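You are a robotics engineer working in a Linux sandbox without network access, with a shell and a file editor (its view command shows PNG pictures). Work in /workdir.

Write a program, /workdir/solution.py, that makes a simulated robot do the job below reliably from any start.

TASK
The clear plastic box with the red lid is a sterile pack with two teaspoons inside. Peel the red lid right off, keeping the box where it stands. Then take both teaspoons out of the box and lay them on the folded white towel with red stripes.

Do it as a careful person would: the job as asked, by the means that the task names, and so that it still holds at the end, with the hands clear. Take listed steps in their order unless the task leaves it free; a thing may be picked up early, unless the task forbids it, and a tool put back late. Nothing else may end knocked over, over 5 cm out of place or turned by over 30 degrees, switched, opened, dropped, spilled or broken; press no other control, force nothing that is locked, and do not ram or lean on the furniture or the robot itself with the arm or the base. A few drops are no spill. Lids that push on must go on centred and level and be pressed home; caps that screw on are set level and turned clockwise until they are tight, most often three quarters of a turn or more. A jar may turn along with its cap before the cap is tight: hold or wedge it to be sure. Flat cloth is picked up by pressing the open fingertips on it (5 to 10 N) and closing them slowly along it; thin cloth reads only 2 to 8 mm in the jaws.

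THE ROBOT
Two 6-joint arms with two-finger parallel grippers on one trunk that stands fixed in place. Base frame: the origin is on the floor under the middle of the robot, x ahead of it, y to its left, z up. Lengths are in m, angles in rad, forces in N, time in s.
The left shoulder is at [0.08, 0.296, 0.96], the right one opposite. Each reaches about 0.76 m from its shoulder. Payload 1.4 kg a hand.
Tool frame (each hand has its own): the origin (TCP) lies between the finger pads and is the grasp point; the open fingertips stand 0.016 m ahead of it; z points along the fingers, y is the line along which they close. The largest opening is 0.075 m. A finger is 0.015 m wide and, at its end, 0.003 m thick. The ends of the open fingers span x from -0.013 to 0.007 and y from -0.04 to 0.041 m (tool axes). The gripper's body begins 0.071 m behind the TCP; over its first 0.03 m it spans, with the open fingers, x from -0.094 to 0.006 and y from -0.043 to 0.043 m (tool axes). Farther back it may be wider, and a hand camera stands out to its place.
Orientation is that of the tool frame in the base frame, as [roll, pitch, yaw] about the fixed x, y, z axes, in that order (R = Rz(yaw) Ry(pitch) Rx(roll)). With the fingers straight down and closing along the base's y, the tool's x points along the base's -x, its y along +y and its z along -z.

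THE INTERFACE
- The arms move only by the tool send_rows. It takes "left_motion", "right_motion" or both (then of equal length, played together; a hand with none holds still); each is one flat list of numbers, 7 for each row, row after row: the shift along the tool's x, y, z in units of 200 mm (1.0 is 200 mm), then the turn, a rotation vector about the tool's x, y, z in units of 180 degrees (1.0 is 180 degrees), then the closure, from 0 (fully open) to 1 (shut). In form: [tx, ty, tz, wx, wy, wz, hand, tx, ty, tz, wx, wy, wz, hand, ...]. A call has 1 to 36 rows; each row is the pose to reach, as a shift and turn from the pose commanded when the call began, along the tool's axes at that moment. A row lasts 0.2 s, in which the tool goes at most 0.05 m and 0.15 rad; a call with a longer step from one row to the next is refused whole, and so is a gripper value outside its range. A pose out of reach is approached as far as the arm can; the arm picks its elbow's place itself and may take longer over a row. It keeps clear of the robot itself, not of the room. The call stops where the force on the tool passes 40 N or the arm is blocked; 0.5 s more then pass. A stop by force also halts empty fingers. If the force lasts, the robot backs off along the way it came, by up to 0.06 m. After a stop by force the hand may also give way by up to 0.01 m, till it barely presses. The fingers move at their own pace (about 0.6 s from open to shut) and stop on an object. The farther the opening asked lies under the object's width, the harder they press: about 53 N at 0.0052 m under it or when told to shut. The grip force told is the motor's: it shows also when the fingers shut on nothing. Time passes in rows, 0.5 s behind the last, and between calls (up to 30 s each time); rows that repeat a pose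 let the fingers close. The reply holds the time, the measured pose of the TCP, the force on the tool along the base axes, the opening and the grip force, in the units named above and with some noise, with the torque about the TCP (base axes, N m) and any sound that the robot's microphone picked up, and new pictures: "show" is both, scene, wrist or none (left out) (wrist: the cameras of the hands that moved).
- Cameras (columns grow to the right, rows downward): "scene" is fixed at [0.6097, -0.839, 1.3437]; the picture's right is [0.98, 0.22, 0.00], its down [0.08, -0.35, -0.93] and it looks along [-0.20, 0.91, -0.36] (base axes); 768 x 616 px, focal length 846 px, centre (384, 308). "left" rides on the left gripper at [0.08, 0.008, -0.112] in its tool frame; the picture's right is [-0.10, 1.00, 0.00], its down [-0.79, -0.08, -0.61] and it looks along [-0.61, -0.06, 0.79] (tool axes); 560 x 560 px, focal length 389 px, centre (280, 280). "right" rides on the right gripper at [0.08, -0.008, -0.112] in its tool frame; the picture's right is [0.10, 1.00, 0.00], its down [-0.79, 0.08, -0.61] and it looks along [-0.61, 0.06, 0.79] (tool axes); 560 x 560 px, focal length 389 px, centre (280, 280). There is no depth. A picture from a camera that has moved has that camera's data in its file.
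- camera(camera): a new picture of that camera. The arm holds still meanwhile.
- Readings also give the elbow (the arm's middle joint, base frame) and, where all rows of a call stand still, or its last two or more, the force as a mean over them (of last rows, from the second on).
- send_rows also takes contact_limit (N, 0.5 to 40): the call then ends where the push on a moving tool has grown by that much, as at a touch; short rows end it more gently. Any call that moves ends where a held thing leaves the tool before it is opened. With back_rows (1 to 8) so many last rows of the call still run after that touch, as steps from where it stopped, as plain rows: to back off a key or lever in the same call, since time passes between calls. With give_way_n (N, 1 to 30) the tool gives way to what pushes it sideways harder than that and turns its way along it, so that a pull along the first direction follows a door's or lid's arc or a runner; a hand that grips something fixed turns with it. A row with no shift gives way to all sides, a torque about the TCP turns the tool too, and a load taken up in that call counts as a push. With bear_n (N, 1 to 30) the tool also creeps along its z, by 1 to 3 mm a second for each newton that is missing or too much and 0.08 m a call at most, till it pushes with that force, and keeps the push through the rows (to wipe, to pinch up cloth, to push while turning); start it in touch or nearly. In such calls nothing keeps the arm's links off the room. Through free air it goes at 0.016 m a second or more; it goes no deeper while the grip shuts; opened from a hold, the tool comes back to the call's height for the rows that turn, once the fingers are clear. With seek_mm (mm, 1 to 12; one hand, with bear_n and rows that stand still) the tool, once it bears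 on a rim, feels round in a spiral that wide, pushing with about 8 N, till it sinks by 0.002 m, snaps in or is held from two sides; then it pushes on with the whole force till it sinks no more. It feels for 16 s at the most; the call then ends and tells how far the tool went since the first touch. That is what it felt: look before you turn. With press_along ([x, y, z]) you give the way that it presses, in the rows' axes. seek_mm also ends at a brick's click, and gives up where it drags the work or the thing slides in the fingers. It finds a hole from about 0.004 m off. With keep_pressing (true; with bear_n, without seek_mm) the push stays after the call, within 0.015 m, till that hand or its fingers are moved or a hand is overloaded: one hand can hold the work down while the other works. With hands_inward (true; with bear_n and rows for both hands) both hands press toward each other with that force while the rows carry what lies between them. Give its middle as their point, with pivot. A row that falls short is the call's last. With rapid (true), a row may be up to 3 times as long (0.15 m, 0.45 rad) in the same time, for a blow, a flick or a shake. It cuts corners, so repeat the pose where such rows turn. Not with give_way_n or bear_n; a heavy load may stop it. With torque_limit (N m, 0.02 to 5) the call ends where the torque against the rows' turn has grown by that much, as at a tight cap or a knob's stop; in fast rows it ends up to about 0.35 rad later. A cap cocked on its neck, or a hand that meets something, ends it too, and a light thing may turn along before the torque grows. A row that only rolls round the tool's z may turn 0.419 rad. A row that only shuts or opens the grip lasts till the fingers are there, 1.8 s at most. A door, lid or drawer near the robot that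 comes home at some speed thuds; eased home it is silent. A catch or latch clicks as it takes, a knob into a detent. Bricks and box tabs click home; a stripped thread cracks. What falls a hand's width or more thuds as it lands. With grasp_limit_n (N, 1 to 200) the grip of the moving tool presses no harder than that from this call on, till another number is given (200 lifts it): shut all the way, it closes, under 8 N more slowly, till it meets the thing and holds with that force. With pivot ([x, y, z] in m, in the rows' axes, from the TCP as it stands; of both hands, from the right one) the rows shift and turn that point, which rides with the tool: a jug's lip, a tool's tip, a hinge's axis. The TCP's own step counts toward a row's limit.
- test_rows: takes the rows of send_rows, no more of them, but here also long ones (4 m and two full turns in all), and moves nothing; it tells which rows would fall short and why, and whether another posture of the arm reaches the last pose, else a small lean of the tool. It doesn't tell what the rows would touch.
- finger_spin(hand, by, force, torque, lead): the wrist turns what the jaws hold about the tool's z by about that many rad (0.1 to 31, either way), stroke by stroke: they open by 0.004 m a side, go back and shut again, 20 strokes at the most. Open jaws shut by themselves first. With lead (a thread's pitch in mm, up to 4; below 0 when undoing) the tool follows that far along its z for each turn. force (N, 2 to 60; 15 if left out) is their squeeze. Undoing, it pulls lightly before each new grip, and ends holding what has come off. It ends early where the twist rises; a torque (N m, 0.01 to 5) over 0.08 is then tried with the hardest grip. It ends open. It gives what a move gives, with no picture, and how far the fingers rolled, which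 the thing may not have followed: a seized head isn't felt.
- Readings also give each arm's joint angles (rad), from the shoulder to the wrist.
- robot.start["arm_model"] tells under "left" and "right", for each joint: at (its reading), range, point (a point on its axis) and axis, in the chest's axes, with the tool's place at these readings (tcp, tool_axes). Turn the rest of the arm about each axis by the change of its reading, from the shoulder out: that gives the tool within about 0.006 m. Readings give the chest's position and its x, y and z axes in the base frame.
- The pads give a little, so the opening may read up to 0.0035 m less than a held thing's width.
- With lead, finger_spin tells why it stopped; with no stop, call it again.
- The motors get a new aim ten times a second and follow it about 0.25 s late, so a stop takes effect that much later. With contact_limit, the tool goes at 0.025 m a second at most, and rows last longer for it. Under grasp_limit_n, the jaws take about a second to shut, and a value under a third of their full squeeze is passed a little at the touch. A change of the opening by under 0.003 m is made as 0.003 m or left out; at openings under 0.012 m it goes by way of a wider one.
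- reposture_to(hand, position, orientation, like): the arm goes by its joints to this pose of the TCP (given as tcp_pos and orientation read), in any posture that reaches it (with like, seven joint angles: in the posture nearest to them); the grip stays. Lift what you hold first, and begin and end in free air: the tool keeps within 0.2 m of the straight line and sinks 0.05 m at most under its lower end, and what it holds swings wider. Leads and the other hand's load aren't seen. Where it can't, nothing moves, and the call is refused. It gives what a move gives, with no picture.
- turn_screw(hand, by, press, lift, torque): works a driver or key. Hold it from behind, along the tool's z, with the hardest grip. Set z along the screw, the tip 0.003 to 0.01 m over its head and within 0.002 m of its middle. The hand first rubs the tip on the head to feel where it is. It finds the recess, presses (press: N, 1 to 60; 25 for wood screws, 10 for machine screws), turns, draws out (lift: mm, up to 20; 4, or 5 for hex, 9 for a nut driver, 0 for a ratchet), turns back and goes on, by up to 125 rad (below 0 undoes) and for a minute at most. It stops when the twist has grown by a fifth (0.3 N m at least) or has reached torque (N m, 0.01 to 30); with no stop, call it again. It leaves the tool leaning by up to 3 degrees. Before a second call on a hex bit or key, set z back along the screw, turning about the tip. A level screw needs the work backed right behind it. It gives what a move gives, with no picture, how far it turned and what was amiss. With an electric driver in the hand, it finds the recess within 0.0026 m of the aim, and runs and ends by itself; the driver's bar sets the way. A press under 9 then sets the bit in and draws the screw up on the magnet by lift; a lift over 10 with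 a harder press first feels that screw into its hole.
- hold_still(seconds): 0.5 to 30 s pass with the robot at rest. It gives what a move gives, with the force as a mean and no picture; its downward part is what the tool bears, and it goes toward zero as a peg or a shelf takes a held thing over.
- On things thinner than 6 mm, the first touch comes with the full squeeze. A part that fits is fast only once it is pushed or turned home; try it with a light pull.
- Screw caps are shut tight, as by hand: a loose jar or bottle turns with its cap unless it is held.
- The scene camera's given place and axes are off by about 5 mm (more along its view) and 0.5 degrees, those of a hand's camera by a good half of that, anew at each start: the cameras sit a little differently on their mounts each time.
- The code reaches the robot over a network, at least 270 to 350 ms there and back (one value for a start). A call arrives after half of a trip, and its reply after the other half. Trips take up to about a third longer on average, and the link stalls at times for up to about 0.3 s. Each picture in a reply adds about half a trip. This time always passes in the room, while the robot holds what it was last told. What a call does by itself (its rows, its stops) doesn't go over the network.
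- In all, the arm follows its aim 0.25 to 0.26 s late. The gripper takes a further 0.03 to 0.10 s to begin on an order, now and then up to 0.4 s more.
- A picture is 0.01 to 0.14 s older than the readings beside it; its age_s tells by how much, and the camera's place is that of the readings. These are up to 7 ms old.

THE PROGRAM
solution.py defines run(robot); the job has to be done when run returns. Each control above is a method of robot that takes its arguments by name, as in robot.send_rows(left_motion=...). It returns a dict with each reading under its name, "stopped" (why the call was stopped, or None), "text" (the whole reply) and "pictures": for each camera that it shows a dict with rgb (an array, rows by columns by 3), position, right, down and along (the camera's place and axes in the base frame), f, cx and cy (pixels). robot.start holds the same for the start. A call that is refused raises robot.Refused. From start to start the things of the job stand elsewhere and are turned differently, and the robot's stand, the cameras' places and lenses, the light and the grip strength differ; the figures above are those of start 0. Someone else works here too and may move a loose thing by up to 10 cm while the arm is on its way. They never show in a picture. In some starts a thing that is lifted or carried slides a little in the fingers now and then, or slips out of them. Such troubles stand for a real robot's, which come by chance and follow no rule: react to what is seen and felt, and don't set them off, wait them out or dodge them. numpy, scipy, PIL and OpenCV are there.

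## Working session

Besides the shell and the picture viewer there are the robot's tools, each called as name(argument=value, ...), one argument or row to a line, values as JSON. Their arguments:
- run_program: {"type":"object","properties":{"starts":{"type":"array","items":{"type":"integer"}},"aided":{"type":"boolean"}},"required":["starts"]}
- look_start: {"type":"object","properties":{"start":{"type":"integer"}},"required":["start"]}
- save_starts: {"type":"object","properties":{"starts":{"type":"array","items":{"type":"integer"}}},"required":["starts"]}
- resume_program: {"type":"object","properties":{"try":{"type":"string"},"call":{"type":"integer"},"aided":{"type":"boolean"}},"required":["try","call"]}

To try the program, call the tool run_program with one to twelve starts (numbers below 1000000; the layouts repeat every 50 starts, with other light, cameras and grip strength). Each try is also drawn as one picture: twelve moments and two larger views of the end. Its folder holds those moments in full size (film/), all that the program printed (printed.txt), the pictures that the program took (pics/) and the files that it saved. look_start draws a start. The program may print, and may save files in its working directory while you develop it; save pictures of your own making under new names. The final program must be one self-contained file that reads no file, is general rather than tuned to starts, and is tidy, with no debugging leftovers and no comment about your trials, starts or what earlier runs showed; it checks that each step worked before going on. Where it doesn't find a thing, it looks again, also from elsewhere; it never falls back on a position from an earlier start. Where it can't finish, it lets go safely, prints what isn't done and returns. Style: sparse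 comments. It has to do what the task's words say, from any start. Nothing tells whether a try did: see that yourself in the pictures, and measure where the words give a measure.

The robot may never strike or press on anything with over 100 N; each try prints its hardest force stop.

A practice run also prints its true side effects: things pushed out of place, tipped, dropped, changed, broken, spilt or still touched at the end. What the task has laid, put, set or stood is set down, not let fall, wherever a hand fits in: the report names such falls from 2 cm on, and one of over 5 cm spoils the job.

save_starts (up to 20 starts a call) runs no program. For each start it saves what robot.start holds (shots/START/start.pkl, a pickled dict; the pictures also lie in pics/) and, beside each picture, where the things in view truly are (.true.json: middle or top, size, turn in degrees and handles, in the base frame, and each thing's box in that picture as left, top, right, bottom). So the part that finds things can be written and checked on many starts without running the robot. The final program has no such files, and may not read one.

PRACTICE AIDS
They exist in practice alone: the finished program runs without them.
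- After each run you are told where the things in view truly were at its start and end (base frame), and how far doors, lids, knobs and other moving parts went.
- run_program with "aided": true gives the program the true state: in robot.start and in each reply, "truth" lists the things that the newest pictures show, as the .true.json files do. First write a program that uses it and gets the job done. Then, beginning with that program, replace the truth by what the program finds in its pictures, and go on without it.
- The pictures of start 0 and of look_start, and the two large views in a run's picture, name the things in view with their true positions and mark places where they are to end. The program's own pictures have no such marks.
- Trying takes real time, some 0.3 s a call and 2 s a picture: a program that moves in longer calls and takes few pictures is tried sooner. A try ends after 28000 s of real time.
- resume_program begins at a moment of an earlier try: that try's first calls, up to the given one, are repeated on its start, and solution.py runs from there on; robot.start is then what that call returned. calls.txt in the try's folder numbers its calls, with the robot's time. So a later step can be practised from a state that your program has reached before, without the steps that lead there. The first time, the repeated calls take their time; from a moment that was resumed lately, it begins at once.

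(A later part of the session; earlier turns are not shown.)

```bash
cd /workdir; cat src/d_arm.py
```

```text
# The arms

PLAY = np.array([0.004, 0.009, 0.009, 0.007, 0.007, 0.006])
LEAST_BEND = 0.75  # a straighter elbow reads its friction as a great force
STIFFNESS = np.array([80.0, 80.0, 80.0, 10.0, 10.0, 10.0])


class Belief:
    """A Kalman estimate of the box's place, the scene camera's error and the errors of both arms."""
    BOX, SCENE = slice(0, 3), slice(3, 9)
    ARMS = {'left': slice(9, 24), 'right': slice(24, 39)}

    def __init__(self):
        arm = [0.007] * 3 + [0.05] * 3 + [0.012] * 3 + [0.004] * 3 + [0.006] * 3
        self.mean = np.r_[WORKPLACE, np.zeros(37)]
        self.cov = np.diag(np.square([0.3, 0.3, 0.5] + [0.006] * 3 + [0.008] * 3 + arm * 2))

    def loosen_box(self, distance, angle):
        self.cov[self.BOX, self.BOX] += np.diag(np.square([distance, distance, angle]))

    def update(self, misfit, noise, gate):
        """Take in a measurement, given as a function that should be zero, unless it is too unlikely."""
        x = self.mean
        for _ in range(3):
            r = misfit(x)
            H = np.column_stack([(misfit(x + d) - r) * 1e6 for d in np.eye(len(x)) * 1e-6])
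            weight = np.linalg.inv(H @ self.cov @ H.T + noise)
            surprise, gain = r + H @ (self.mean - x), self.cov @ H.T @ weight
            x = self.mean - gain @ surprise
        self.chi = surprise @ weight @ surprise
        if self.chi > gate:
            return False
        self.mean, self.cov = x, self.cov - gain @ H @ self.cov
        return True


class Arm:
    """Kinematics in joint readings; the poses that go in and out are true ones."""

    def __init__(self, name, start, belief):
        model, chest = start['arm_model'][name], np.array(start['chest position'])
        self.name, self.belief, self.side = name, belief, 1 if name == 'left' else -1
        self.used = [i for i, axis in enumerate(model['axis']) if any(axis)]
        self.axes = np.array([unit(model['axis'][i]) for i in self.used])
        self.points = np.array(model['point'])[self.used] + chest
        self.zero = np.array(model['at'])[self.used]
        self.low, self.high = (np.array(model['range'])[self.used] + [0.02, -0.02]).T
        self.low[2] = max(self.low[2], LEAST_BEND)
        self.tool = pose(model['tcp'] + chest, Rotation.from_matrix(np.array(model['tool_axes']).T).as_matrix())
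        self.mount = pose([0.08, self.side * 0.0079, -0.1113],
                          frame([-0.6091, -self.side * 0.0598, 0.7908], [-self.side * 0.0975, 0.9952, 0.0]))
        self.read(start)
        self.home, self.aim, self.opening = self.q, self.q, OPEN

    def chain(self, q):
        T, axes, points = np.eye(4), [], []
        for axis, point, angle in zip(self.axes, self.points, q - self.zero):
            axes.append(T[:3, :3] @ axis)
            points.append(carry(T, point))
            R = spin(axis * angle)
            T = T @ pose(point - R @ point, R)
        T = T @ self.tool
        return T, np.hstack([np.cross(axes, T[:3, 3] - np.array(points)), axes]).T

    def solve(self, T, q, low=-np.inf, high=np.inf, turn=0.2):
        weight = np.array([1, 1, 1, turn, turn, turn])
        for _ in range(30):
            now, J = self.chain(q)
            e, J = twist(now, T) * weight, J * weight[:, None]
            for _ in range(2):
                step = np.linalg.solve(J.T @ J + 2e-5 * np.eye(6), J.T @ e)
                J = J * ~((q <= low) & (step < 0) | (q >= high) & (step > 0))
            q, before = np.clip(q + np.clip(step, -0.3, 0.3), low, high), q
            if np.abs(q - before).max() < 1e-4:
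                break
        return q, np.linalg.norm(e)

    def read(self, reply):
        value = {key[len(self.name) + 1:]: v for key, v in reply.items() if key.startswith(self.name)}
        T = pose(value['tcp_pos'], Rotation.from_euler('xyz', value['orientation']).as_matrix())
        self.q = self.solve(T, np.array(value['joint angles'])[self.used])[0]
        self.width, self.grip, self.force = value['width'], value['grasp_force'], np.array(value['wrist_force'])

    def errors(self, x=None):
        return np.split((self.belief.mean if x is None else x)[Belief.ARMS[self.name]], [6, 9])

    def at(self, q=None, x=None):
        offset, shift, _ = self.errors(x)
        return pose(shift) @ self.chain((self.q if q is None else q) + offset)[0]

    def camera_mount(self, x=None):
        return self.mount @ motion(self.errors(x)[2])

    def joints_for(self, T, near, leaning=False):
        """Joint readings for a true pose, or None where it is out of reach; leaning gives up the exact turn."""
        offset, shift, _ = self.errors()
        for turn, within in ((0.2, 0.003), (0.03, 0.015))[:1 + leaning]:
            q, miss = self.solve(pose(-shift) @ T, near + offset, self.low + offset, self.high + offset, turn)
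            if miss < within:
                return q - offset
        return None

    def reaches(self, T):
        return any(self.joints_for(T, near) is not None for near in (self.q, self.home))

    def bearing(self, xy):
        """The direction of a point from the shoulder, in degrees."""
        return np.degrees(np.arctan2(*(xy - self.points[0, :2])[::-1]))

    def plan(self, goals, step=0.035):
        """Joint aims along straight lines through the goals; each joint is led by its dead band."""
        q, before, aims = self.q, self.at(), []
        lead = np.clip(self.aim - q, -PLAY, PLAY)
        for T in goals:
            d = twist(before, T)
            n = int(max(np.linalg.norm(d[:3]) / step, np.linalg.norm(d[3:]) / 0.11)) + 1
            for part in np.arange(1, n + 1) / n:
                ahead = self.joints_for(pose(before[:3, 3] + d[:3] * part, spin(d[3:] * part) @ before[:3, :3]), q, True)
                if ahead is None:
                    raise Trouble(f'a pose is out of reach of the {self.name} arm')
                lead, q = np.clip(lead + 8 * (ahead - q), -PLAY, PLAY), ahead
                aims.append(q + lead)
            before = T
        return aims + aims[-1:]

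    def loaded(self, q, force, point):
        """The aim with which the soft joints, standing at q, exert a force through a point."""
        J = self.chain(q + self.errors()[0])[1]
        return q + J.T @ np.r_[force, np.cross(point - self.at(q)[:3, 3], force)] / STIFFNESS

    def divided(self, aims):
        steps, before = [], self.aim
        for aim in aims:
            d = twist(self.chain(before)[0], self.chain(aim)[0])
            n = int(max(np.linalg.norm(d[:3]) / 0.045, np.linalg.norm(d[3:]) / 0.135)) + 1
            steps += list(np.linspace(before, aim, n + 1)[1:])
            before = aim
        return steps

    def rows(self, aims):
        base, rows = np.linalg.inv(self.chain(self.aim)[0]), []
        for aim in aims:
            d = twist(np.eye(4), base @ self.chain(aim)[0])
            rows += [*d[:3] / 0.2, *d[3:] / np.pi, np.clip(1 - self.opening / OPEN, 0, 1)]
        return [float(v) for v in rows]


class Rig:
    """Moves the arms and keeps the belief up to date."""

    def __init__(self, robot):
        self.robot, self.reply, self.belief, self.popped = robot, robot.start, Belief(), False
        self.left, self.right = self.arms = [Arm(name, robot.start, self.belief) for name in ('left', 'right')]

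    def take(self, reply):
        self.reply = reply
        self.popped |= 'pop' in str(reply.get('heard'))
        for arm in self.arms:
            arm.read(reply)

    def send(self, plans, **options):
        """Play the arms' joint aims together; tells whether they ran to the end."""
        plans = {arm: arm.divided(aims) for arm, aims in plans.items()}
        count = max(map(len, plans.values()))
        for first in range(0, count, 36):
            parts = {arm: (aims + aims[-1:] * count)[first:min(first + 36, count)] for arm, aims in plans.items()}
            self.take(self.robot.send_rows(**{f'{arm.name}_motion': arm.rows(part) for arm, part in parts.items()},
                                           **options))
            if self.reply['stopped']:
                for arm in self.arms:
                    arm.aim = arm.q
                return False
            for arm, part in parts.items():
                arm.aim = part[-1]
        return True

    def move(self, arm, *goals, step=0.035):
        """A move through free air; tells whether it got there."""
        done = self.send({arm: arm.plan(goals, step)})
        if np.linalg.norm(arm.force) < 12:
            arm.aim = arm.q + np.clip(arm.aim - arm.q, -1.7 * PLAY, 1.7 * PLAY)
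        return done and np.linalg.norm(twist(arm.at(), goals[-1])[:3]) < 0.015

    def settle(self, arm, T, within=0.001):
        """Work off what friction has left of the way to T."""
        for _ in range(4):
            q = arm.joints_for(T, arm.q)
            if q is None or np.linalg.norm(twist(arm.at(), T)[:3]) < within or np.linalg.norm(arm.force) > 12:
                break
            rest, lead = q - arm.q, np.clip(arm.aim - arm.q, -1.5 * PLAY, 1.5 * PLAY)
            push = np.sign(rest) * np.maximum(lead * np.sign(rest), 0.7 * PLAY)
            self.send({arm: [q + np.where(np.abs(rest) < 0.0007, 0.5 * lead, push)] * 2})

    def jaws(self, arm, opening, **options):
        arm.opening = opening
        return self.send({arm: [arm.aim] * 2}, **options)

    def open_hand(self, arm):
        """Jaws that hold something nearly as wide as they open ignore the order till they have squeezed it."""
        for squeezed in (0.069, 0.066, 0.06):
            self.jaws(arm, OPEN)
            if arm.width > 0.072 and arm.grip < 3:
                return
            if arm.width > 0.072:
                self.jaws(arm, squeezed, grasp_limit_n=200)
        raise Trouble(f'the {arm.name} hand does not open')

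    def picture(self, name):
        return self.robot.camera(camera=name)['pictures'][name]

    def camera(self, name, pic, x=None):
        x = self.belief.mean if x is None else x
        if name == 'scene':
            return pose(pic['position'], frame(pic['along'], pic['right'])) @ motion(x[Belief.SCENE])
        arm = self.left if name == 'left' else self.right
        return arm.at(x=x) @ arm.camera_mount(x)

    def box(self, x=None):
        return place(*(self.belief.mean if x is None else x)[Belief.BOX])

    def see_fingertips(self, arm, pic):
        """Learn from the open fingertips how the camera sits on the hand; tells whether both were seen."""
        seen = 0
        for point, shift in fingertip_shifts(pic, arm.side):
            pixel = project(pic, arm.mount, point)[0] + shift
            seen += self.belief.update(lambda x: project(pic, arm.camera_mount(x), point)[0] - pixel, np.eye(2), 16)
        return seen == 2

    def see_lid(self, name, pic):
        """Learn from the outline of the lid on its box; tells whether it was seen about where it was expected."""
        C = self.camera(name, pic)
        share, seen, cov = fit_lid(pic, aim_at_lid(pic, np.linalg.inv(self.box()) @ C))
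        spotted = spot_lid(pic, C) if share < 0.75 else None
        if spotted is not None:
            fits = [fit_lid(pic, aim_at_lid(pic, np.linalg.inv(place(*spotted[:2, 3], yaw)) @ C))
                    for yaw in (yaw_of(spotted), 0.0)]
            share, seen, cov = max([(share, seen, cov)] + [f for f in fits if f[0] > 0.75], key=lambda f: f[0])
        self.share = share
        if share < 0.45:
            return False

        def misfit(x):
            D = seen @ np.linalg.inv(self.camera(name, pic, x)) @ self.box(x)
            return twist(LID_MIDDLE, D @ LID_MIDDLE)

        noise = cov + np.diag(np.square([0.001] * 3 + [0.005] * 3))
        if self.belief.update(misfit, noise, 30):
            return True
        if share > 0.75:
            self.belief.loosen_box(0.3, 0.5)
            self.belief.update(misfit, noise, 60)
        return False
```

```bash
cd /workdir; cat src/e_job.py
```

```text
# The job

HAND = np.array([(x, side * y, z) for side in (1, -1) for x, y, z in (
    (0.007, 0.013, 0.016), (0.005, 0.022, -0.015), (0.0, 0.036, -0.05), (0.006, 0.043, -0.075), (0.05, 0.02, -0.085),
    (0.1, 0.022, -0.1), (0.1, 0.022, -0.13))])


class Job(Rig):
    def __init__(self, robot):
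        super().__init__(robot)
        self.towel, self.lid, self.laid, self.lost_at = None, None, [], None
        self.ground = TopView(WORKPLACE, (0.3, 0.7), COUNTER, 0.005)
        self.bare = np.zeros(self.ground.xy.shape[:2], bool)

    # Looking

    def first_reachable(self, arm, poses):
        for T in poses:
            if arm.reaches(T):
                return T
        raise Trouble(f'the {arm.name} arm cannot reach')

    def park(self, arm):
        T = pose((0.33, arm.side * 0.38, 1.07), facing(-arm.side * 30, 60))
        for _ in range(4):
            if np.linalg.norm(twist(arm.at(), T)[:3]) < 0.05:
                return
            self.move(arm, raised(arm.at(), 1.04), T)
        raise Trouble(f'the {arm.name} arm is blocked')

    def look_from(self, arm, base, point, yaw, dip, roll=0.0):
        poses = (base @ pose(point, facing(yaw, dip - less, roll)) for less in range(0, 30, 4))
        self.move(arm, self.first_reachable(arm, poses))
        return self.picture(arm.name)

    def look_at(self, arm, xy, turn=0):
        """A picture with this point of the counter above the fingertips, from as steep as the arm can."""
        ray = arm.mount[:3, :3] @ unit([0, -0.4, 1])
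        views = (pose([*xy, COUNTER], facing(arm.bearing(xy) + turn, dip)) @ pose(-0.3 * ray - arm.mount[:3, 3])
                 for dip in range(72, 36, -4))
        view = next((T for T in views if arm.reaches(T)), None)
        if view is None:
            return None
        self.park(self.arms[arm is self.left])
        self.move(arm, raised(arm.at(), 1.0), view)
        return self.picture(arm.name)

    def views(self, points, skip=0):
        """Pictures of the points, one after the other: with the nearer hand first, then from other sides."""
        angles = [(0, 0), (0, 20), (1, 0), (0, -20), (1, 20)]
        for (other, turn), xy in product(angles[skip:] + angles[:skip], points):
            arm = self.arms[other ^ int(xy[1] < 0)]
            pic = self.look_at(arm, xy, turn)
            if pic:
                yield arm.name, pic, xy

    def see_towel(self, name, pic):
        """Spoons that lie on the towel move with it."""
        score, towel = spot_towel(pic, self.camera(name, pic))
        self.score = score
        if score < 0.3:
            return False
        if self.laid:
            turn = wrapped(2 * (yaw_of(towel) - yaw_of(self.towel))) / 2
            shift = place(*towel[:2, 3], turn) @ np.linalg.inv(place(*self.towel[:2, 3]))
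            self.laid = [np.r_[(shift @ place(*spot))[:2, 3], spot[2] + turn] for spot in self.laid]
        self.towel = towel
        return True

    def find_box(self):
        if any(self.see_lid('scene', self.picture('scene')) for _ in range(2)):
            return
        points = [self.box()[:2, 3] + [0, side] for side in (0, 0.2, -0.2)]
        if not any(self.see_lid(name, pic) or self.see_lid(name, pic) for name, pic, _ in self.views(points)):
            raise Trouble('the box with the red lid is not to be seen')

    def survey(self):
        """Finds the fingertips, the box, the towel and the bare counter on the right."""
        left, right = self.arms
        seen = self.see_lid('scene', self.robot.start['pictures']['scene'])
        y = self.box()[1, 3]
        self.send({arm: arm.plan([backed(arm.at(), up=0.06), pose(arm.at()[:3, 3] + [0, 0, 0.13], facing(0, 74)),
                                  pose((0.35, y + side, z), facing(0, 68))])
                   for arm, side, z in ((left, 0.19, 1.04), (right, -0.3, 1.08))})
        for arm in self.arms:
            point = arm.at()[:3, 3]
            any(self.see_fingertips(arm, self.look_from(arm, np.eye(4), point, yaw, 68)) for yaw in (0, 20, -20))
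        if not seen:
            self.find_box()
        self.see_lid('right', self.look_from(right, self.box(), (-0.12, -0.12, 0.16), 42, 48))
        for side in (-0.45, -0.25):
            pic = self.look_from(right, pose(self.box()[:3, 3]), (-0.13, side, 0.19), 0, 66)
            self.bare |= bare_counter(self.ground, pic, self.camera('right', pic))
        if not self.see_towel('right', pic):
            points = [self.box()[:2, 3] + [0, side] for side in (-0.3, -0.15, -0.5, 0.25)]
            if not any(self.see_towel(name, pic) for name, pic, _ in self.views(points)):
                raise Trouble('the striped towel is not to be seen')

    # The lid

    def hold_pose(self, dip, depth, up=0.0):
        """The box is wider than the jaws, so they take its near end aslant: by one long wall and the far bevel."""
        ahead = facing(-20, 0)[:, 2]
        return self.box() @ tips_at([-0.049, 0.0055, 0.005 + up] + depth * ahead, facing(-20, dip))

    def reach_box(self):
        """Both hands come to the box, watching it; tells whether it stayed where it was."""
        left, right = self.arms
        for arm, *view in ((right, (-0.12, -0.12, 0.16), 42, 48), (right, (-0.07, -0.13, 0.12), 75, 25, 90),
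                           (right, (-0.055, -0.11, 0.085), 80, 15, 90), (left, (-0.13, 0.03, 0.15), -15, 55),
                           (left, (-0.12, 0.035, 0.115), -20, 25)):
            if not self.see_lid(arm.name, self.look_from(arm, self.box(), *view)):
                return False
        self.dip = next((dip for dip in range(4, 20) if all(left.reaches(self.hold_pose(dip, d)) for d in (-0.01, 0))), 20)
        return (self.move(left, self.hold_pose(self.dip + 6, -0.045, 0.04))
                and self.move(left, self.hold_pose(self.dip + 4, -0.035, 0.008), step=0.012)
                and self.see_lid('right', self.picture('right'))
                and self.move(left, self.hold_pose(self.dip, -0.01, 0.001), step=0.006)
                and self.move(left, self.hold_pose(self.dip, -0.002), step=0.003))

    def pinch_lid(self):
        """One finger on top of the lid, the other under its skirt."""
        right = self.right
        grip = tips_at([-0.045, -0.043, 0.058], facing(80, 15, 90))
        right.opening = 0.045
        if not (self.see_lid('right', self.picture('right'))
                and self.move(right, self.box() @ backed(grip, 0.03, 0.002))
                and self.see_lid('right', self.picture('right'))
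                and self.move(right, self.box() @ grip, step=0.006)):
            return False
        self.settle(right, self.box() @ grip, 0.002)
        self.jaws(right, 0.0, grasp_limit_n=200)
        self.lid_in_hand = np.linalg.inv(right.at()) @ self.box() @ pose([0, 0, LID_LOW])
        return 0.012 < right.width < 0.021

    def hold_box(self):
        """Close gently: a hard grip alone would squeeze the box out of the jaws."""
        left, depth = self.left, -0.002
        for _ in range(5):
            self.jaws(left, 0.062, grasp_limit_n=6)
            if left.width > 0.068:
                return True
            depth += min((0.07 - left.width) / 0.8, 0.006)
            self.jaws(left, OPEN)
            self.move(left, self.hold_pose(self.dip, depth), step=0.003)
        return False

    def pop_lid(self):
        """The right hand draws the box into the left one's jaws, which then can grip harder, and pulls the lid up."""
        left, right = self.arms
        axes, point = self.box()[:3, :3], carry(self.box(), [-0.06, -0.028, 0.008])
        hold, pinch, rest = left.q, right.q, {arm: arm.aim for arm in self.arms}

        def load(draw, pull):
            force = axes @ [-draw, 0, pull]
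            aims = {right: right.loaded(pinch, force, point), left: left.loaded(hold, -force, point)}
            if np.abs(aims[left] - hold).max() > 0.18:
                del aims[left]
            return self.send({arm: list(np.linspace(arm.aim, aim, 3)[1:]) for arm, aim in aims.items()})

        if load(3, 0) and load(7, 0):
            self.jaws(left, left.width - 0.007, grasp_limit_n=20)
            for pull in range(2, 12):
                self.pull = pull
                risen = right.at()[2, 3] - right.at(pinch)[2, 3]
                if self.popped or risen > 0.018 or left.width < left.opening + 0.002 or not load(7, pull):
                    break
        self.send({arm: list(np.linspace(arm.aim, aim, 4)[1:]) for arm, aim in rest.items()})
        self.open_hand(left)
        return self.popped

    def free_lid(self):
        """The lower fingertip lies under the box's rim; with the lid's far side up first, the box rolls off it."""
        left, right = self.arms
        T, axes = right.at(), self.box()[:3, :3]

        def way(tilt, out, up):
            R = spin(axes[:, 0] * np.radians(tilt)) @ T[:3, :3]
            return tips_at(carry(T, [0, 0, TIP]) + axes @ [0, -out, up], R)

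        self.move(right, way(6, 0, 0), way(12, 0, 0), step=0.003)
        self.move(right, way(19.5, 0.0075, 0.03), step=0.002)
        self.move(right, way(10, 0.008, 0.04), step=0.006)
        self.move(left, backed(left.at(), 0.003), step=0.002)
        self.jaws(left, 0.052, grasp_limit_n=4)
        box_stands = left.width > 0.055
        self.open_hand(left)
        if not box_stands:
            self.move(right, way(6, 0, 0.01), T, step=0.004)
            self.popped = False
        return box_stands and right.width > 0.008

    def lid_spot(self):
        """The nearest patch of bare counter on which the right hand can lay the lid."""
        right, xy = self.right, self.ground.xy
        free = self.bare.copy()
        for T, shape, margin in ((self.towel, TOWEL, 0.012), (self.box(), LID, 0.05)):
            free &= outside(T, shape, xy) > margin
        room = cv2.distanceTransform(free.astype(np.uint8), cv2.DIST_L2, 5) * self.ground.cell
        n = int(0.135 / self.ground.cell)
        X, Y = np.meshgrid(*[np.arange(-n, n + 1) * self.ground.cell] * 2)
        options = []
        for yaw in np.radians(np.arange(-110, 1, 10)):
            x, y = np.cos(yaw) * X + np.sin(yaw) * Y, np.cos(yaw) * Y - np.sin(yaw) * X
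            shape = (rounded(x, y, *LID) < 0) | (rounded(x + 0.028, y + 0.075, 0.04, 0.035, 0.01) < 0)
            gap = cv2.erode(room, shape.astype(np.uint8), borderValue=0)[::2, ::2]
            for p, g in zip(xy[::2, ::2][gap > 0.005], gap[gap > 0.005]):
                options.append((np.linalg.norm(p - self.box()[:2, 3]) - 10 * min(g, 0.03), *p, yaw))
        for _, x, y, yaw in sorted(options)[:1500:3]:
            spot = place(x, y, yaw)
            if all(right.joints_for(T, right.q) is not None for T in self.lid_way(spot)):
                return spot
        raise Trouble('there is no free place for the lid')

    def lid_way(self, spot):
        """Poses of the hand: over the spot, with the lid's far edge down, with the fingers down, and drawn out."""
        level = spot @ np.linalg.inv(self.lid_in_hand)
        tips, ahead = carry(level, [0, 0, TIP]), unit(level[:3, 2] * [1, 1, 0])
        R = spin(np.cross([0, 0, 1], ahead) * np.radians(14)) @ level[:3, :3]
        return [backed(level, up=0.055)] + [tips_at(tips + [0, 0, up] - back * ahead, R)
                                            for up, back in ((0.022, 0), (0.005, 0), (0.009, 0.016), (0.07, 0.035))]

    def lay_lid(self):
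        """Returns where the lid has left the hand."""
        right = self.right
        over, edge, down, out, clear = self.lid_way(self.lid_spot())
        aside = pose(self.box()[:3, 1] * -0.085) @ right.at()
        self.move(right, aside, over, step=0.025)
        if right.width < 0.008:
            return (right.at() @ self.lid_in_hand)[:2, 3]
        self.move(right, edge, step=0.008)
        self.jaws(right, 0.0, grasp_limit_n=5)
        self.move(right, down, step=0.004)
        self.jaws(right, 0.026, grasp_limit_n=200)
        self.move(right, out, step=0.006)
        self.move(right, clear)
        return (over @ self.lid_in_hand)[:2, 3]

    def withdraw(self, arm):
        self.open_hand(arm)
        self.move(arm, backed(arm.at(), 0.035, 0.008), step=0.008)
        self.park(arm)

    def lid_lies_aside(self, xy):
        for name, pic, _ in self.views([xy]):
            self.lid = spot_lid(pic, self.camera(name, pic), COUNTER + LID_TOP - LID_TABS)
            if self.lid is not None:
                return outside(self.box(), BOX, self.lid[:2, 3]) > 0.03
        return False

    def remove_lid(self):
        for attempt in range(6):
            off = self.reach_box() and self.pinch_lid() and self.hold_box() and (self.pop_lid() or attempt > 1) \
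                and self.free_lid()
            xy = self.lay_lid() if off else self.box()[:2, 3]
            for arm in self.arms[::-1]:
                self.withdraw(arm)
            if self.popped | off and self.lid_lies_aside(xy):
                return
            self.find_box()
        raise Trouble('the lid does not come off')
```

```bash
cd /workdir; cat src/f_spoons.py src/g_run.py; cat dev/dbg.py dev/sab.py
```

```text
    # The spoons

    def floor(self, xy):
        z = np.full(len(xy), COUNTER)
        for T, shape, height in ((self.box(), BOX, BOX_FLOOR), (self.towel, TOWEL, TOWEL_TOP),
                                 (self.lid, LID, LID_TOP - LID_TABS)):
            z[outside(T, shape, xy) < 0] = COUNTER + height
        return z

    def finder(self, name, pic):
        return SpoonFinder(pic, self.camera(name, pic), self.floor)

    def is_boxed(self, spot):
        D = np.linalg.inv(self.box()) @ place(*spot)
        return abs(D[0, 3]) < 0.025 and abs(D[1, 3]) < 0.03 and abs(D[1, 0]) < 0.25

    def loose_spoon(self, skip):
        """The place of a spoon that is not yet laid on the towel; a faint one counts where one is expected."""
        box, towel = self.box()[:2, 3], self.towel[:2, 3]
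        points = [box] if self.lost_at is None else [self.lost_at, box, (box + towel) / 2, towel]
        for trust in (1, 0.5):
            for name, pic, xy in self.views(points, skip):
                options = []
                self.found = self.finder(name, pic).search(xy, 0.16)
                for score, spot in self.found:
                    fell_here = self.lost_at is not None and np.linalg.norm(spot[:2] - self.lost_at) < 0.09
                    score += 0.15 if self.is_boxed(spot) else 0.08 if fell_here else 0
                    if score > 0.42 + 0.08 * trust and not any(same_spoon(spot, other) for other in self.laid):
                        options.append((score, *spot))
                if options:
                    return np.array(max(options)[1:])
            points = [box + [0, side] for side in (0.1, -0.1)] + [box - [0.07, 0], towel, towel - [0, 0.12]]
        raise Trouble('a teaspoon is not to be seen')

    def hand_room(self, T):
        """How far the low parts of the hand and its camera stay from the box."""
        points = carry(T, HAND)
        above = points[:, 2] - COUNTER - BOX_TOP
        return np.maximum(outside(self.box(), BOX, points[:, :2]), above).min()

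    def grip_pose(self, spot, flip, dip, lean=0.0):
        """The hand astride a spoon's middle, with its fingertips on the floor."""
        z = self.floor(spot[None, :2])[0] - COUNTER + 0.0055
        return place(*spot) @ tips_at([0, 0, z], spin([np.radians(lean), 0, 0]) @ facing(flip, dip))

    def choose_grip(self, spot):
        """The hand that takes a spoon best, from which end, and how it dips and leans."""
        box, options = self.box(), []
        inside = outside(box, BOX, spot[:2]) < 0
        aside = np.cross(place(*spot)[:3, 0], np.r_[spot[:2] - box[:2, 3], 0])[2]
        for arm, flip, dip, lean in product(self.arms, (0, 180), range(54, 36, -4),
                                            [np.clip(600 * aside, -12, 12)] if inside else [0, -12, 12]):
            T = self.grip_pose(spot, flip, dip, lean)
            room = 0.01 if inside else min(self.hand_room(T), 0.01)
            options.append((dip + 100 * arm.side * spot[1] + 3000 * room - abs(lean) / 2, T, arm, flip, dip, lean))
        for _, T, *choice in sorted(options, key=lambda option: -option[0]):
            if choice[0].reaches(T):
                return choice
        raise Trouble('a teaspoon lies out of reach')

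    def take_spoon(self, spot):
        """Returns the hand that holds the spoon and how, or None."""
        arm, flip, dip, lean = self.choose_grip(spot)
        self.park(self.arms[arm is self.left])
        arm.opening = 0.018
        T = self.grip_pose(spot, flip, dip, lean)
        over = COUNTER + BOX_TOP + 0.04 - T[2, 3]
        self.move(arm, raised(arm.at(), 1.0), backed(pose(-0.065 * unit(T[:3, 2] * [1, 1, 0])) @ T, up=over + 0.01))
        finder = self.finder(arm.name, self.picture(arm.name))
        score, seen = max((finder.fit(spoon_line(spot, [BOWL_AT + more])[0], spot[2], 12) for more in (0, -0.02, 0.02)),
                          key=lambda fit: fit[0])
        self.refit = score, seen - spot
        if score < 0.3:
            return None
        if outside(self.box(), BOX, spot[:2]) < 0:
            self.belief.mean[:2] += seen[:2] - spot[:2]
        if self.lost_at is None and not self.is_boxed(seen):
            self.belief.mean[Belief.BOX] = seen
            return None
        T = self.grip_pose(seen, flip, dip, lean)
        self.move(arm, backed(T, up=over), backed(T, up=0.03), step=0.015)
        self.move(arm, T, step=0.006)
        self.jaws(arm, 0.0, grasp_limit_n=20)
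        if 0.001 < arm.width < 0.012:
            return arm, flip, dip
        self.jaws(arm, max(arm.width + 0.006, 0.018))
        self.move(arm, backed(T, up=over), step=0.012)
        return None

    def choose_bed(self, arm, flip, steepest):
        """The place on the towel for the spoon in this hand, and the hand's pose there."""
        far, options = np.r_[self.towel[:2, 3], np.radians(arm.bearing(self.towel[:2, 3]))], []
        for ahead, dip in ((0.008, 40), (0.002, 36), (-0.008, 34), (-0.025, 32), (-0.045, 30)):
            middle = spoon_line(far, [ahead])[0]
            if arm.reaches(self.grip_pose(np.r_[middle, far[2]], 0, dip)):
                break
        for turn, side in product(range(-70, 71, 10), (-0.019, 0.019, -0.036, 0.036)):
            yaw = np.radians(arm.bearing(middle) + turn + flip)
            spot = np.r_[middle + side * np.array([-np.sin(yaw), np.cos(yaw)]), yaw]
            line = spoon_line(spot, np.linspace(-0.07, 0.07, 15))
            gap = min([spoon_gap(line, other) for other in self.laid] + [outside(self.lid, LID, line).min() + 0.02, 0.034])
            room = min(self.hand_room(self.grip_pose(spot, flip, steepest - 8)), 0.01)
            overhang = max(outside(self.towel, TOWEL, line).max(), -0.004)
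            options.append((3 * gap + 2 * room - overhang - abs(turn) / 2500 - abs(side + 0.002) / 4, spot))
        for _, spot in sorted(options, key=lambda option: -option[0]):
            for dip in range(steepest, 26, -2):
                if arm.reaches(self.grip_pose(spot, flip, dip)):
                    return spot, self.grip_pose(spot, flip, dip)
        raise Trouble('the towel is out of reach')

    def carry_spoon(self, arm, *goals, step):
        """Tells whether the spoon is still in the hand."""
        for way in (goals, goals[-1:], goals[-1:]):
            there = self.move(arm, *way, step=step)
            if arm.width < 0.001:
                self.lost_at = arm.at()[:2, 3]
                return False
            if there:
                return True
        raise Trouble(f'the {arm.name} arm is blocked')

    def lay_spoon(self, arm, flip, dip):
        """Carries the spoon low to the towel and sets it down; tells whether it stayed in the hand till then."""
        box, start = self.box(), arm.at()
        _, T = self.choose_bed(arm, flip, dip)
        low = backed(pose(-0.045 * unit(T[:3, 2] * [1, 1, 0])) @ T, up=0.042)
        way = [backed(start, up=max(low[2, 3] - start[2, 3], 0.02))]
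        room = min(self.hand_room(pose((low - start)[:3, 3] * [k, k, 0]) @ way[0]) for k in np.linspace(0, 1, 9))
        if room < 0.005 or outside(box, BOX, start[:2, 3]) < 0:
            way = [backed(start, up=COUNTER + BOX_TOP + 0.036 - start[2, 3])]
            aside = (low - start)[:3, 3] @ box[:3, 1]
            way.append(pose(box[:3, 1] * np.clip(aside, -0.085, 0.085)) @ way[0])
        if not (self.carry_spoon(arm, way[0], step=0.01) and self.carry_spoon(arm, *way[1:], low, step=0.025)):
            return False
        self.see_towel(arm.name, self.picture(arm.name))
        spot, T = self.choose_bed(arm, flip, dip)
        if not (self.carry_spoon(arm, backed(T, up=0.025), step=0.015) and self.carry_spoon(arm, T, step=0.005)):
            return False
        self.settle(arm, T, 0.012)
        self.jaws(arm, 0.018)
        self.move(arm, backed(T, 0.01, 0.025), step=0.01)
        self.laid.append(spot)
        return True

    def check_towel(self):
        """Keep as laid those spoons that are seen where they were put, with both ends on the towel."""
        count, seen = len(self.laid), []
        for name, pic, _ in self.views([self.towel[:2, 3]]):
            self.see_towel(name, pic)
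            self.found = self.finder(name, pic).search(self.towel[:2, 3], 0.12)
            spots = [spot for score, spot in self.found if score > 0.35
                     and outside(self.towel, TOWEL, spoon_line(spot, [-0.045, BOWL_AT])).max() < 0]
            for k, laid in enumerate(self.laid):
                match = next((i for i, spot in enumerate(spots) if same_spoon(spot, laid)), None)
                if match is not None:
                    self.laid[k] = spots.pop(match)
                    seen.append(k)
            if len(set(seen)) == count:
                return
        self.laid, self.lost_at = [self.laid[k] for k in set(seen)], self.towel[:2, 3]

    def move_spoons(self):
        misses = 0
        for _ in range(10):
            held = self.take_spoon(self.loose_spoon(misses % 5))
            misses = 0 if held else misses + 1
            if held and self.lay_spoon(*held):
                self.check_towel()
            if len(self.laid) == 2:
                return
        raise Trouble('the teaspoons keep getting away')

    def finish(self):
        """Sets down what a hand still holds and takes both hands away."""
        for arm in self.arms[::-1]:
            if arm.opening == 0 and arm.width > 0.001:
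                self.send({arm: arm.plan([backed(arm.at(), up=COUNTER + 0.012 - arm.at()[2, 3])], 0.005)}, contact_limit=10)
            if arm.at()[2, 3] < 1.0:
                self.withdraw(arm)
            self.park(arm)


def run(robot):
    job = Job(robot)
    try:
        job.survey()
        job.remove_lid()
        job.move_spoons()
    except (Trouble, robot.Refused) as trouble:
        undone = ['the lid is not off'] * (job.lid is None) + [f'{2 - len(job.laid)} of 2 teaspoons are not on the towel']
        print(f'Not done: {" and ".join(undone)} ({trouble}).')
    try:
        job.finish()
    except (Trouble, robot.Refused) as trouble:
        print(f'Not done: the hands may not be clear ({trouble}).')


# ---- development only ----
import builtins, traceback, pickle, os, copy
np.set_printoptions(precision=1, suppress=True, linewidth=200)
_log = open('log.txt', 'w')
def log(*a):
    builtins.print(*a, file=_log); _log.flush()
def print(*a):
    builtins.print(*a); log('PRINT', *a)
_S = dict(n=0, told={}, states={}, rig=None)
def _truth(reply):
    k = 0
    for t in reply.get('truth') or []:
        if t['name'] in ('lid', 'food box', 'teaspoon', 'folded tea towel') and (t['centre'][2] > 0.8 or t['centre'][2] < 0.5):
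            s = f"{t['name'].split()[-1]} {t['centre']} y{t['yaw']:.0f} t{t['tilt']}"
            if s not in _S['told'].get('last', ()): k += 1; yield s
def _state(g):
    return dict(mean=g.belief.mean.copy(), cov=g.belief.cov.copy(), arms=[(a.aim.copy(), a.opening) for a in g.arms],
                extra={k: copy.deepcopy(v) for k, v in g.__dict__.items() if k not in ('robot', 'reply', 'belief', 'left', 'right', 'arms', 'ground')})
def _note(self, reply):
    _S['n'] += 1; _S['rig'] = self
    new = list(_truth(reply)); _S['told']['last'] = (list(_S['told'].get('last', ())) + new)[-12:]
    for t in reply.get('truth') or []:
        if t['name'] == 'folded tea towel': _S['towel'] = t
    sp = [t for t in reply.get('truth') or [] if t['name'] == 'teaspoon' and t['centre'][2] > 0.85]
    if len(sp) == 2: _S['spoons'] = sp
    _S['new'] = new; _S['truth'] = reply.get('truth')
_take = Rig.take
def take(self, reply):
    _note(self, reply); _take(self, reply)
Rig.take = take
def picture(self, name):
    _S['states'][_S['n']] = _state(self)
    reply = self.robot.camera(camera=name); _note(self, reply); p = reply['pictures'][name]
    _S.setdefault('pics', []).append(dict(n=_S['n'], name=name, C=self.camera(name, p), box=self.box(), truth=reply.get('truth'), at=[a.at() for a in self.arms], width=[a.width for a in self.arms],
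                                          q=[a.q for a in self.arms], pic=p, why=traceback.extract_stack()[-2].name))
    if name != 'scene':
        a = self.left if name == 'left' else self.right
        d = np.linalg.norm((a.chain(a.q)[0] @ a.mount)[:3, 3] - p['position']) * 1000
        if d > 1.6: log(f'      camera crept {d:.1f}')
    if _S['new']: log('      T:', '; '.join(_S['new']))
    return p
Rig.picture = picture
_send = Rig.send
def send(self, plans, **kw):
    _S['states'][_S['n']] = _state(self)
    ok = _send(self, plans, **kw); r = self.reply; Bi = np.linalg.inv(self.box())
    who = [f.name for f in traceback.extract_stack()[-4:-1]]
    for a in plans:
        T = Bi @ a.at()
        log(f"#{_S['n']} [{r['time']:.1f}] {who[-2]}/{who[-1]} {a.name[0].upper()} tip={(T[:3,3]+TIP*T[:3,2])*1000} dip={-np.degrees(np.arcsin(T[2,2])):.0f} lead={twist(a.at(), a.at(a.aim))[:3]*1000} F={a.force} w={a.width*1000:.1f} g={r[a.name+'_grasp_force']:.0f} {(r['stopped'] or '')[:90]}")
    for l in r['text'].split('\n'):
        if l.startswith('heard'): log('     ', l)
    if _S['new']: log('      T:', '; '.join(_S['new']))
    return ok
Rig.send = send
_see = Rig.see_lid
def see_lid(self, name, pic):
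    before = self.box(); ok = _see(self, name, pic); a = self.left if name == 'left' else self.right
    log(f"   see_lid {name} {ok} share={self.share:.2f} chi={self.belief.chi:.1f} box={self.belief.mean[:2]*1000} {np.degrees(self.belief.mean[2]):.1f} off={np.degrees(a.errors()[0])} sh={a.errors()[1]*1000} m={a.errors()[2][:3]*1000}")
    return ok
Rig.see_lid = see_lid
_tips = Rig.see_fingertips
def see_fingertips(self, arm, pic):
    ok = _tips(self, arm, pic); log('   tips', arm.name, ok, arm.errors()[2][:3] * 1000); return ok
Rig.see_fingertips = see_fingertips
def _rel(job, spot):
    out = []
    for t in _S['truth'] or []:
        if t['name'] == 'teaspoon' and t['centre'][2] > 0.85:
            D = np.linalg.inv(place(*t['centre'][:2], np.radians(t['yaw']))) @ place(*spot)
            out.append((np.linalg.norm(D[:2, 3]) + abs(yaw_of(D)) * 0.05, f"d={D[0,3]*1000:.0f},{D[1,3]*1000:.0f},{np.degrees(yaw_of(D)):.0f}"))
    return min(out)[1] if out and min(out)[0] < 0.04 else 'F'
_sp = SpoonFinder.search
def search(self, xy, half):
    r = _sp(self, xy, half); job = _S['rig']
    _S['pics'][-1].update(xy=xy, half=half, towel=job.towel, lid=job.lid)
    log('   spoons', _S['pics'][-1]['name'], '|'.join(f' {s:.2f} {p[:2]*1000} {np.degrees(wrapped(p[2])):.0f} {_rel(job, p)} ' for s, p in r[:3])); return r
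SpoonFinder.search = search
_tk = Job.take_spoon
def take_spoon(self, spot):
    r = _tk(self, spot); log('   take', r and (r[0].name, *r[1:]), f'refit {self.refit[0]:.2f}', self.refit[1] * [1000, 1000, 57], _rel(self, spot + self.refit[1])); return r
Job.take_spoon = take_spoon
def _logged(name):
    f = getattr(Job, name)
    def g(self, *a, **k):
        r = f(self, *a, **k); log('   step', name, r, *([self.lid[:2, 3] * 1000, round(np.degrees(yaw_of(self.lid)))] if name == 'lid_lies_aside' and self.lid is not None else [])); return r
    setattr(Job, name, g)
for _n in ('reach_box', 'pinch_lid', 'hold_box', 'pop_lid', 'free_lid', 'lid_lies_aside', 'lay_spoon', 'find_box'): _logged(_n)
_tw = Job.see_towel
def see_towel(self, name, pic):
    r = _tw(self, name, pic); log('   see_towel', name, r, f'{self.score:.2f}', self.towel[:2, 3] * 1000 if r else '', f'{np.degrees(yaw_of(self.towel)):.0f}' if r else ''); return r
Job.see_towel = see_towel
def variant():
    f = '/workdir/dev/variant.txt'; v = open(f).read().split()
    open(f, 'w').write(' '.join(v[1:] or v)); return v[0]
def restore(cls, robot, folder, call):
    st = pickle.load(open(f'/workdir/runs/{folder}/state.pkl', 'rb'))
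    now = robot.start; robot.start = {**st['start'], **now}
    g = cls(robot); s = st['states'][call]
    g.belief.mean, g.belief.cov = s['mean'], s['cov']; g.__dict__.update(s['extra'])
    for a, (aim, opening) in zip(g.arms, s['arms']): a.aim, a.opening = aim, opening
    _S['n'] = call
    return g
_run = run
def run(robot):
    try:
        _run(robot)
    except Exception:
        log(traceback.format_exc()); builtins.print(traceback.format_exc()[-400:])
    if _S['rig']:
        job = _S['rig']; tr = getattr(job, 'end_truth', None) or _S.get('seen', {})
        t = _S.get('towel')
        if t:
            T = place(*t['centre'][:2], np.radians(t['yaw'])); out = []
            for sp in _S.get('spoons', []):
                spot = np.r_[sp['centre'][:2], np.radians(sp['yaw'])]
                out.append(f"{np.round(outside(T, TOWEL, spoon_line(spot, [-0.07, 0, 0.07])) * 1000)} z{sp['centre'][2]}")
            log('END', *out)
        _S['states'][_S['n']] = _state(_S['rig'])
        pickle.dump(dict(states=_S['states'], pics=_S.get('pics'), start={k: v for k, v in robot.start.items() if k != 'pictures'}), open('state.pkl', 'wb'))


_V = variant(); log('VARIANT', _V)
_done = []
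def _drop(self, arm, opening):
    _done.append(1); arm.opening = opening
    Rig.send(self, {arm: arm.plan([backed(arm.at(), 0.012 if opening > 0.02 else 0)], 0.006)})
    arm.opening = 0.0
    Rig.send(self, {arm: [arm.aim] * 3})
_move0 = Rig.move
def move(self, arm, *goals, step=0.035):
    who = [f.name for f in traceback.extract_stack()[-3:-1]]
    kind, part = _V.split(':'); part = float(part)
    if not _done:
        if kind == 'lid' and who[-1] == 'lay_lid' and len(goals) == 2 or kind == 'free' and who[-1] == 'free_lid' and step == 0.002 and arm.name == 'right' \
                or kind == 'spoon' and who[-1] == 'carry_spoon' and step == 0.025 or kind == 'bed' and who[-1] == 'carry_spoon' and step == 0.015:
            aims = arm.plan(goals, step); n = max(int(len(aims) * part), 1)
            Rig.send(self, {arm: aims[:n]})
            _drop(self, arm, 0.03 if kind in ('lid', 'free') else 0.015)
            return False
    return _move0(self, arm, *goals, step=step)
Rig.move = move
```

```bash
cd /workdir; cat src/c_spoon.py; ls runs | tail -12; ls runs/041*; cat lg.sh dev/sum.py
```

```text
# The spoons; a spoon's place is (x, y, yaw), with the bowl ahead

BOWL_AT, HANDLE_END = 0.047, -0.07
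ABOVE_FINGERS = 212


def spoon_model():
    """Six edges of 16 points (rim, handle's sides, their flanks, beyond the ends), points just ahead, inner points."""
    def rim(t, scale=1.0):
        return np.column_stack([BOWL_AT + 0.022 * scale * np.cos(t), 0.0135 * scale * np.sin(t), 0.008 - 0.002 * np.cos(t)])

    def edge(x, side, out=0.0):
        knots = [HANDLE_END, -0.055, -0.02, 0.01, 0.022]
        return np.column_stack([x, side * (out + np.interp(x, knots, [0.0034, 0.0036, 0.0028, 0.0021, 0.0021])),
                                np.interp(x, knots, [0.002, 0.004, 0.01, 0.0135, 0.013])])

    t, x = (np.arange(16) + 0.5) * np.pi / 8, np.linspace(-0.066, 0.018, 16)
    beyond = np.r_[np.linspace(-0.09, -0.076, 8), np.linspace(0.078, 0.092, 8)]
    edges = [np.vstack([rim(t + 10 * d), *(edge(x + d, side, out) for out in (0, 0.005) for side in (1, -1)),
                        edge(beyond + d, (-1) ** np.arange(16)) * [1, 1, 0.3]]) for d in (0, 0.001)]
    return *edges, np.vstack([rim(t[::2], 0.75), rim(t[1::2], 0.4), edge(x, 0)])


SPOON_EDGES, SPOON_AHEAD, SPOON_INSIDE = spoon_model()


def lying(places, floor, P):
    """Where a spoon's own points are when it lies at each of the places, borne at both ends by the floor."""
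    along = np.column_stack([np.cos(places[:, 2]), np.sin(places[:, 2])])
    bowl, end = (floor(places[:, :2] + x * along) for x in (BOWL_AT, HANDLE_END))
    xy = places[:, None, :2] + P[:, :1] * along[:, None] + P[:, 1:2] * (along[:, None, ::-1] * [-1, 1])
    rise = np.outer(bowl - end, (P[:, 0] - HANDLE_END) / (BOWL_AT - HANDLE_END))
    return np.dstack([xy, P[:, 2] + end[:, None] + rise])


class SpoonFinder:
    """Steel is colourless and glints; edges are kept as complex numbers of twice their normal's angle."""

    def __init__(self, pic, C, floor):
        self.pic, self.C, self.floor = pic, C, floor
        rgb = cv2.GaussianBlur(pic['rgb'][:ABOVE_FINGERS].astype(np.float32), (0, 0), 0.6) + 20
        light, tint = np.log(rgb[..., 0]), np.log(rgb[..., ::2] / rgb[..., 1:2])
        g = (cv2.Sobel(light, -1, 1, 0) + 1j * cv2.Sobel(light, -1, 0, 1)) / 8
        level = 2 * np.median(np.abs(g)) + 1e-3
        colour = np.abs(tint - np.median(tint, (0, 1))).max(2)
        dark = cv2.morphologyEx((rgb.max(2) < 85).astype(np.uint8), cv2.MORPH_OPEN, np.ones((9, 9)))
        self.plain = np.clip((0.3 - colour) / 0.12, 0, 1) * (1 - dark)
        g *= cv2.dilate(dark, np.ones((7, 7))) == 0
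        edges, strong = (g * g / (np.abs(g) ** 2 + (k * level) ** 2) for k in (1, 3))
        self.edges = gaussian_filter(edges, 0.9)
        strong *= cv2.erode(self.plain, np.ones((3, 3)))
        self.glints = gaussian_filter(np.abs(strong), 3) - 0.7 * np.abs(gaussian_filter(strong, 3))

    def pixels(self, places, P):
        return project(self.pic, self.C, lying(places, self.floor, P).reshape(-1, 3)).reshape(len(places), -1, 2)

    def parts(self, places):
        def sample(image, uv):
            u, v = np.moveaxis(np.clip(np.round(uv), -1, np.array(image.shape[::-1])).astype(int), -1, 0)
            return np.pad(image, (0, 1))[v, u].reshape(len(places), -1, 16)

        edges, ahead, inside = (self.pixels(places, P) for P in (SPOON_EDGES, SPOON_AHEAD, SPOON_INSIDE))
        across = np.exp(-2j * np.angle((ahead - edges) @ [1j, -1])).reshape(len(places), -1, 16)
        return np.column_stack([(sample(self.edges, edges) * across).real.mean(2), sample(self.glints, inside)[:, 0].mean(1),
                                sample(self.plain, inside).mean(2)])

    def score(self, places):
        rim, one, other, flank, other_flank, beyond, glints, bowl, handle = self.parts(places).T
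        clutter = np.maximum(flank + other_flank, 0) / 2 + np.maximum(beyond, 0) / 2
        sides = 0.7 * np.minimum(one, other) + 0.3 * np.maximum(one, other)
        return np.prod(np.maximum([rim + 0.2, sides - clutter, glints * 2], 0), 0) ** (1 / 3) * bowl * handle

    def fit(self, bowl, yaw=0.0, spread=180):
        """The score and place of the best spoon with its bowl near a point."""
        for along, across, turns in (([0], np.arange(-8, 9, 1.3), np.arange(-spread, spread, 1.2)),
                                     (np.arange(-12, 13, 2), np.arange(-2, 3), np.arange(-2, 2.1, 0.5)),
                                     (np.arange(-3, 4), np.arange(-1, 1.1, 0.25), np.arange(-1, 1.1, 0.25))):
            a, b, turn = (grid.ravel() for grid in np.meshgrid(along, across, yaw + np.radians(turns)))
            bowls = bowl @ [1, 1j] + (a + 1j * b) * np.exp(1j * turn) / 1000
            middles = bowls - BOWL_AT * np.exp(1j * turn)
            places = np.column_stack([middles.real, middles.imag, turn])
            scores = self.score(places)
            k = scores.argmax()
            bowl, yaw = np.array([bowls[k].real, bowls[k].imag]), turn[k]
        return scores[k], places[k]

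    def search(self, middle, half):
        """Scores and places of the spoons whose bowls lie in a square round a point, best first."""
        view, fits = TopView(middle, (half, half), 0.0, 0.003), []
        view.points[:, 2] = self.floor(view.points[:, :2]) + 0.008
        bowls = gaussian_filter(view.lay(self.pic, self.C, self.glints.astype(np.float32)), 2.5)
        while len(fits) < 12 and bowls.max() > 0.05:
            xy = view.xy.reshape(-1, 2)[bowls.argmax()]
            fits.append(self.fit(xy))
            bowls[np.linalg.norm(view.xy - xy, axis=2) < 0.017] = 0
        found = []
        for score, spot in sorted(fits, key=lambda fit: -fit[0]):
            if all(spoon_gap(bowl_of(spot)[None], other, 0.075) > 0.014 for _, other in found):
                found.append((score, spot))
        return found


def spoon_line(spot, xs):
    return spot[:2] + np.outer(xs, [np.cos(spot[2]), np.sin(spot[2])])


def bowl_of(spot):
    return spoon_line(spot, [BOWL_AT])[0]


def spoon_gap(points, spot, length=0.06):
    """The least distance of the points from a spoon's axis."""
    return np.linalg.norm(points[:, None] - spoon_line(spot, np.linspace(-0.07, length, 30)), axis=2).min()


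def same_spoon(a, b):
    D = np.linalg.inv(place(*a)) @ place(*b)
    return abs(D[0, 3]) < 0.035 and abs(D[1, 3]) < 0.016 and abs(yaw_of(D)) < 0.35
040_start122
040_start127
040_start52
040_start54
040_start55
040_start56
040_start57
040_start58
041_start104
041_start154
041_start204
041_start4
runs/041_start104:
calls.txt
film
film.png
log.txt
pics
printed.txt
solution.py
state.pkl

runs/041_start154:
film
film.png
log.txt
pics
printed.txt
solution.py

runs/041_start204:
calls.txt
film
film.png
log.txt
pics
printed.txt
solution.py
state.pkl

runs/041_start4:
calls.txt
film
film.png
log.txt
pics
printed.txt
solution.py
state.pkl
#!/bin/bash
sed '/T:/{s/teaspoon[^;]*\(; \|$\)//g}; s/ off=.*//; s/ \[[0-9.]*\] / /' $1/log.txt | grep -v 'T: *$' | tr -s ' ' | tail -${2:-30} | cut -c1-${3:-150}
import sys,re,glob
for d in sorted(glob.glob(f'/workdir/runs/{sys.argv[1]}_start*'), key=lambda d:int(d.split('start')[1])):
    L=open(d+'/log.txt').read().split('\n')
    hold=[re.search(r' w=([\d.]+)',l).group(1) for l in L if 'hold_box/jaws' in l and ' g=0' not in l]
    free=[re.search(r' w=([\d.]+)',l).group(1) for l in L if 'free_lid/jaws' in l]
    pulls=sum('pop_lid/load R' in l for l in L)
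    tilt=max([int(x) for l in L for x in re.findall(r'box \[[^\]]*\] y-?\d+ t(\d+)',l)]+[0])
    bad=[l.split()[1] for l in L if l.strip().startswith('step') and l.split()[2]=='False']
    stops=[l.split()[2]+':'+('left' if 'held thing' in l else 'force' if 'force' in l else 'blk') for l in L if 'stopped in' in l]
    takes=[' '.join(re.sub(r'\[.*\]','',l).replace("'",'').replace('refit','').split()[1:]) for l in L if l.strip().startswith('take ')]
    lays=[re.search(r'tip=\[(.*?)\] dip=(\d+)',l) for l in L if 'lay_spoon/jaws' in l]
    lays=[f"z{float(m.group(1).split()[2]):.0f}/{m.group(2)}" for m in lays]
    sp=[l.split()[1][0]+':'+','.join(f"{p.split()[0]}{'F' if p.strip().endswith('F') else ''}" for p in l.split(None,2)[2].split('|')[:3]).replace('0.','') for l in L if l.strip().startswith('spoons') and len(l.split())>2]
    print(d.split('/')[-1],'hold',*hold,'pulls',pulls,'tilt',tilt,'free',*free,'BAD' if bad else '',*bad,'|',*stops,'|','; '.join(takes),*lays,'|',*[re.sub(r' +',' ',l.replace('.','')) for l in L if l.startswith('END')],'|',*sp)
```

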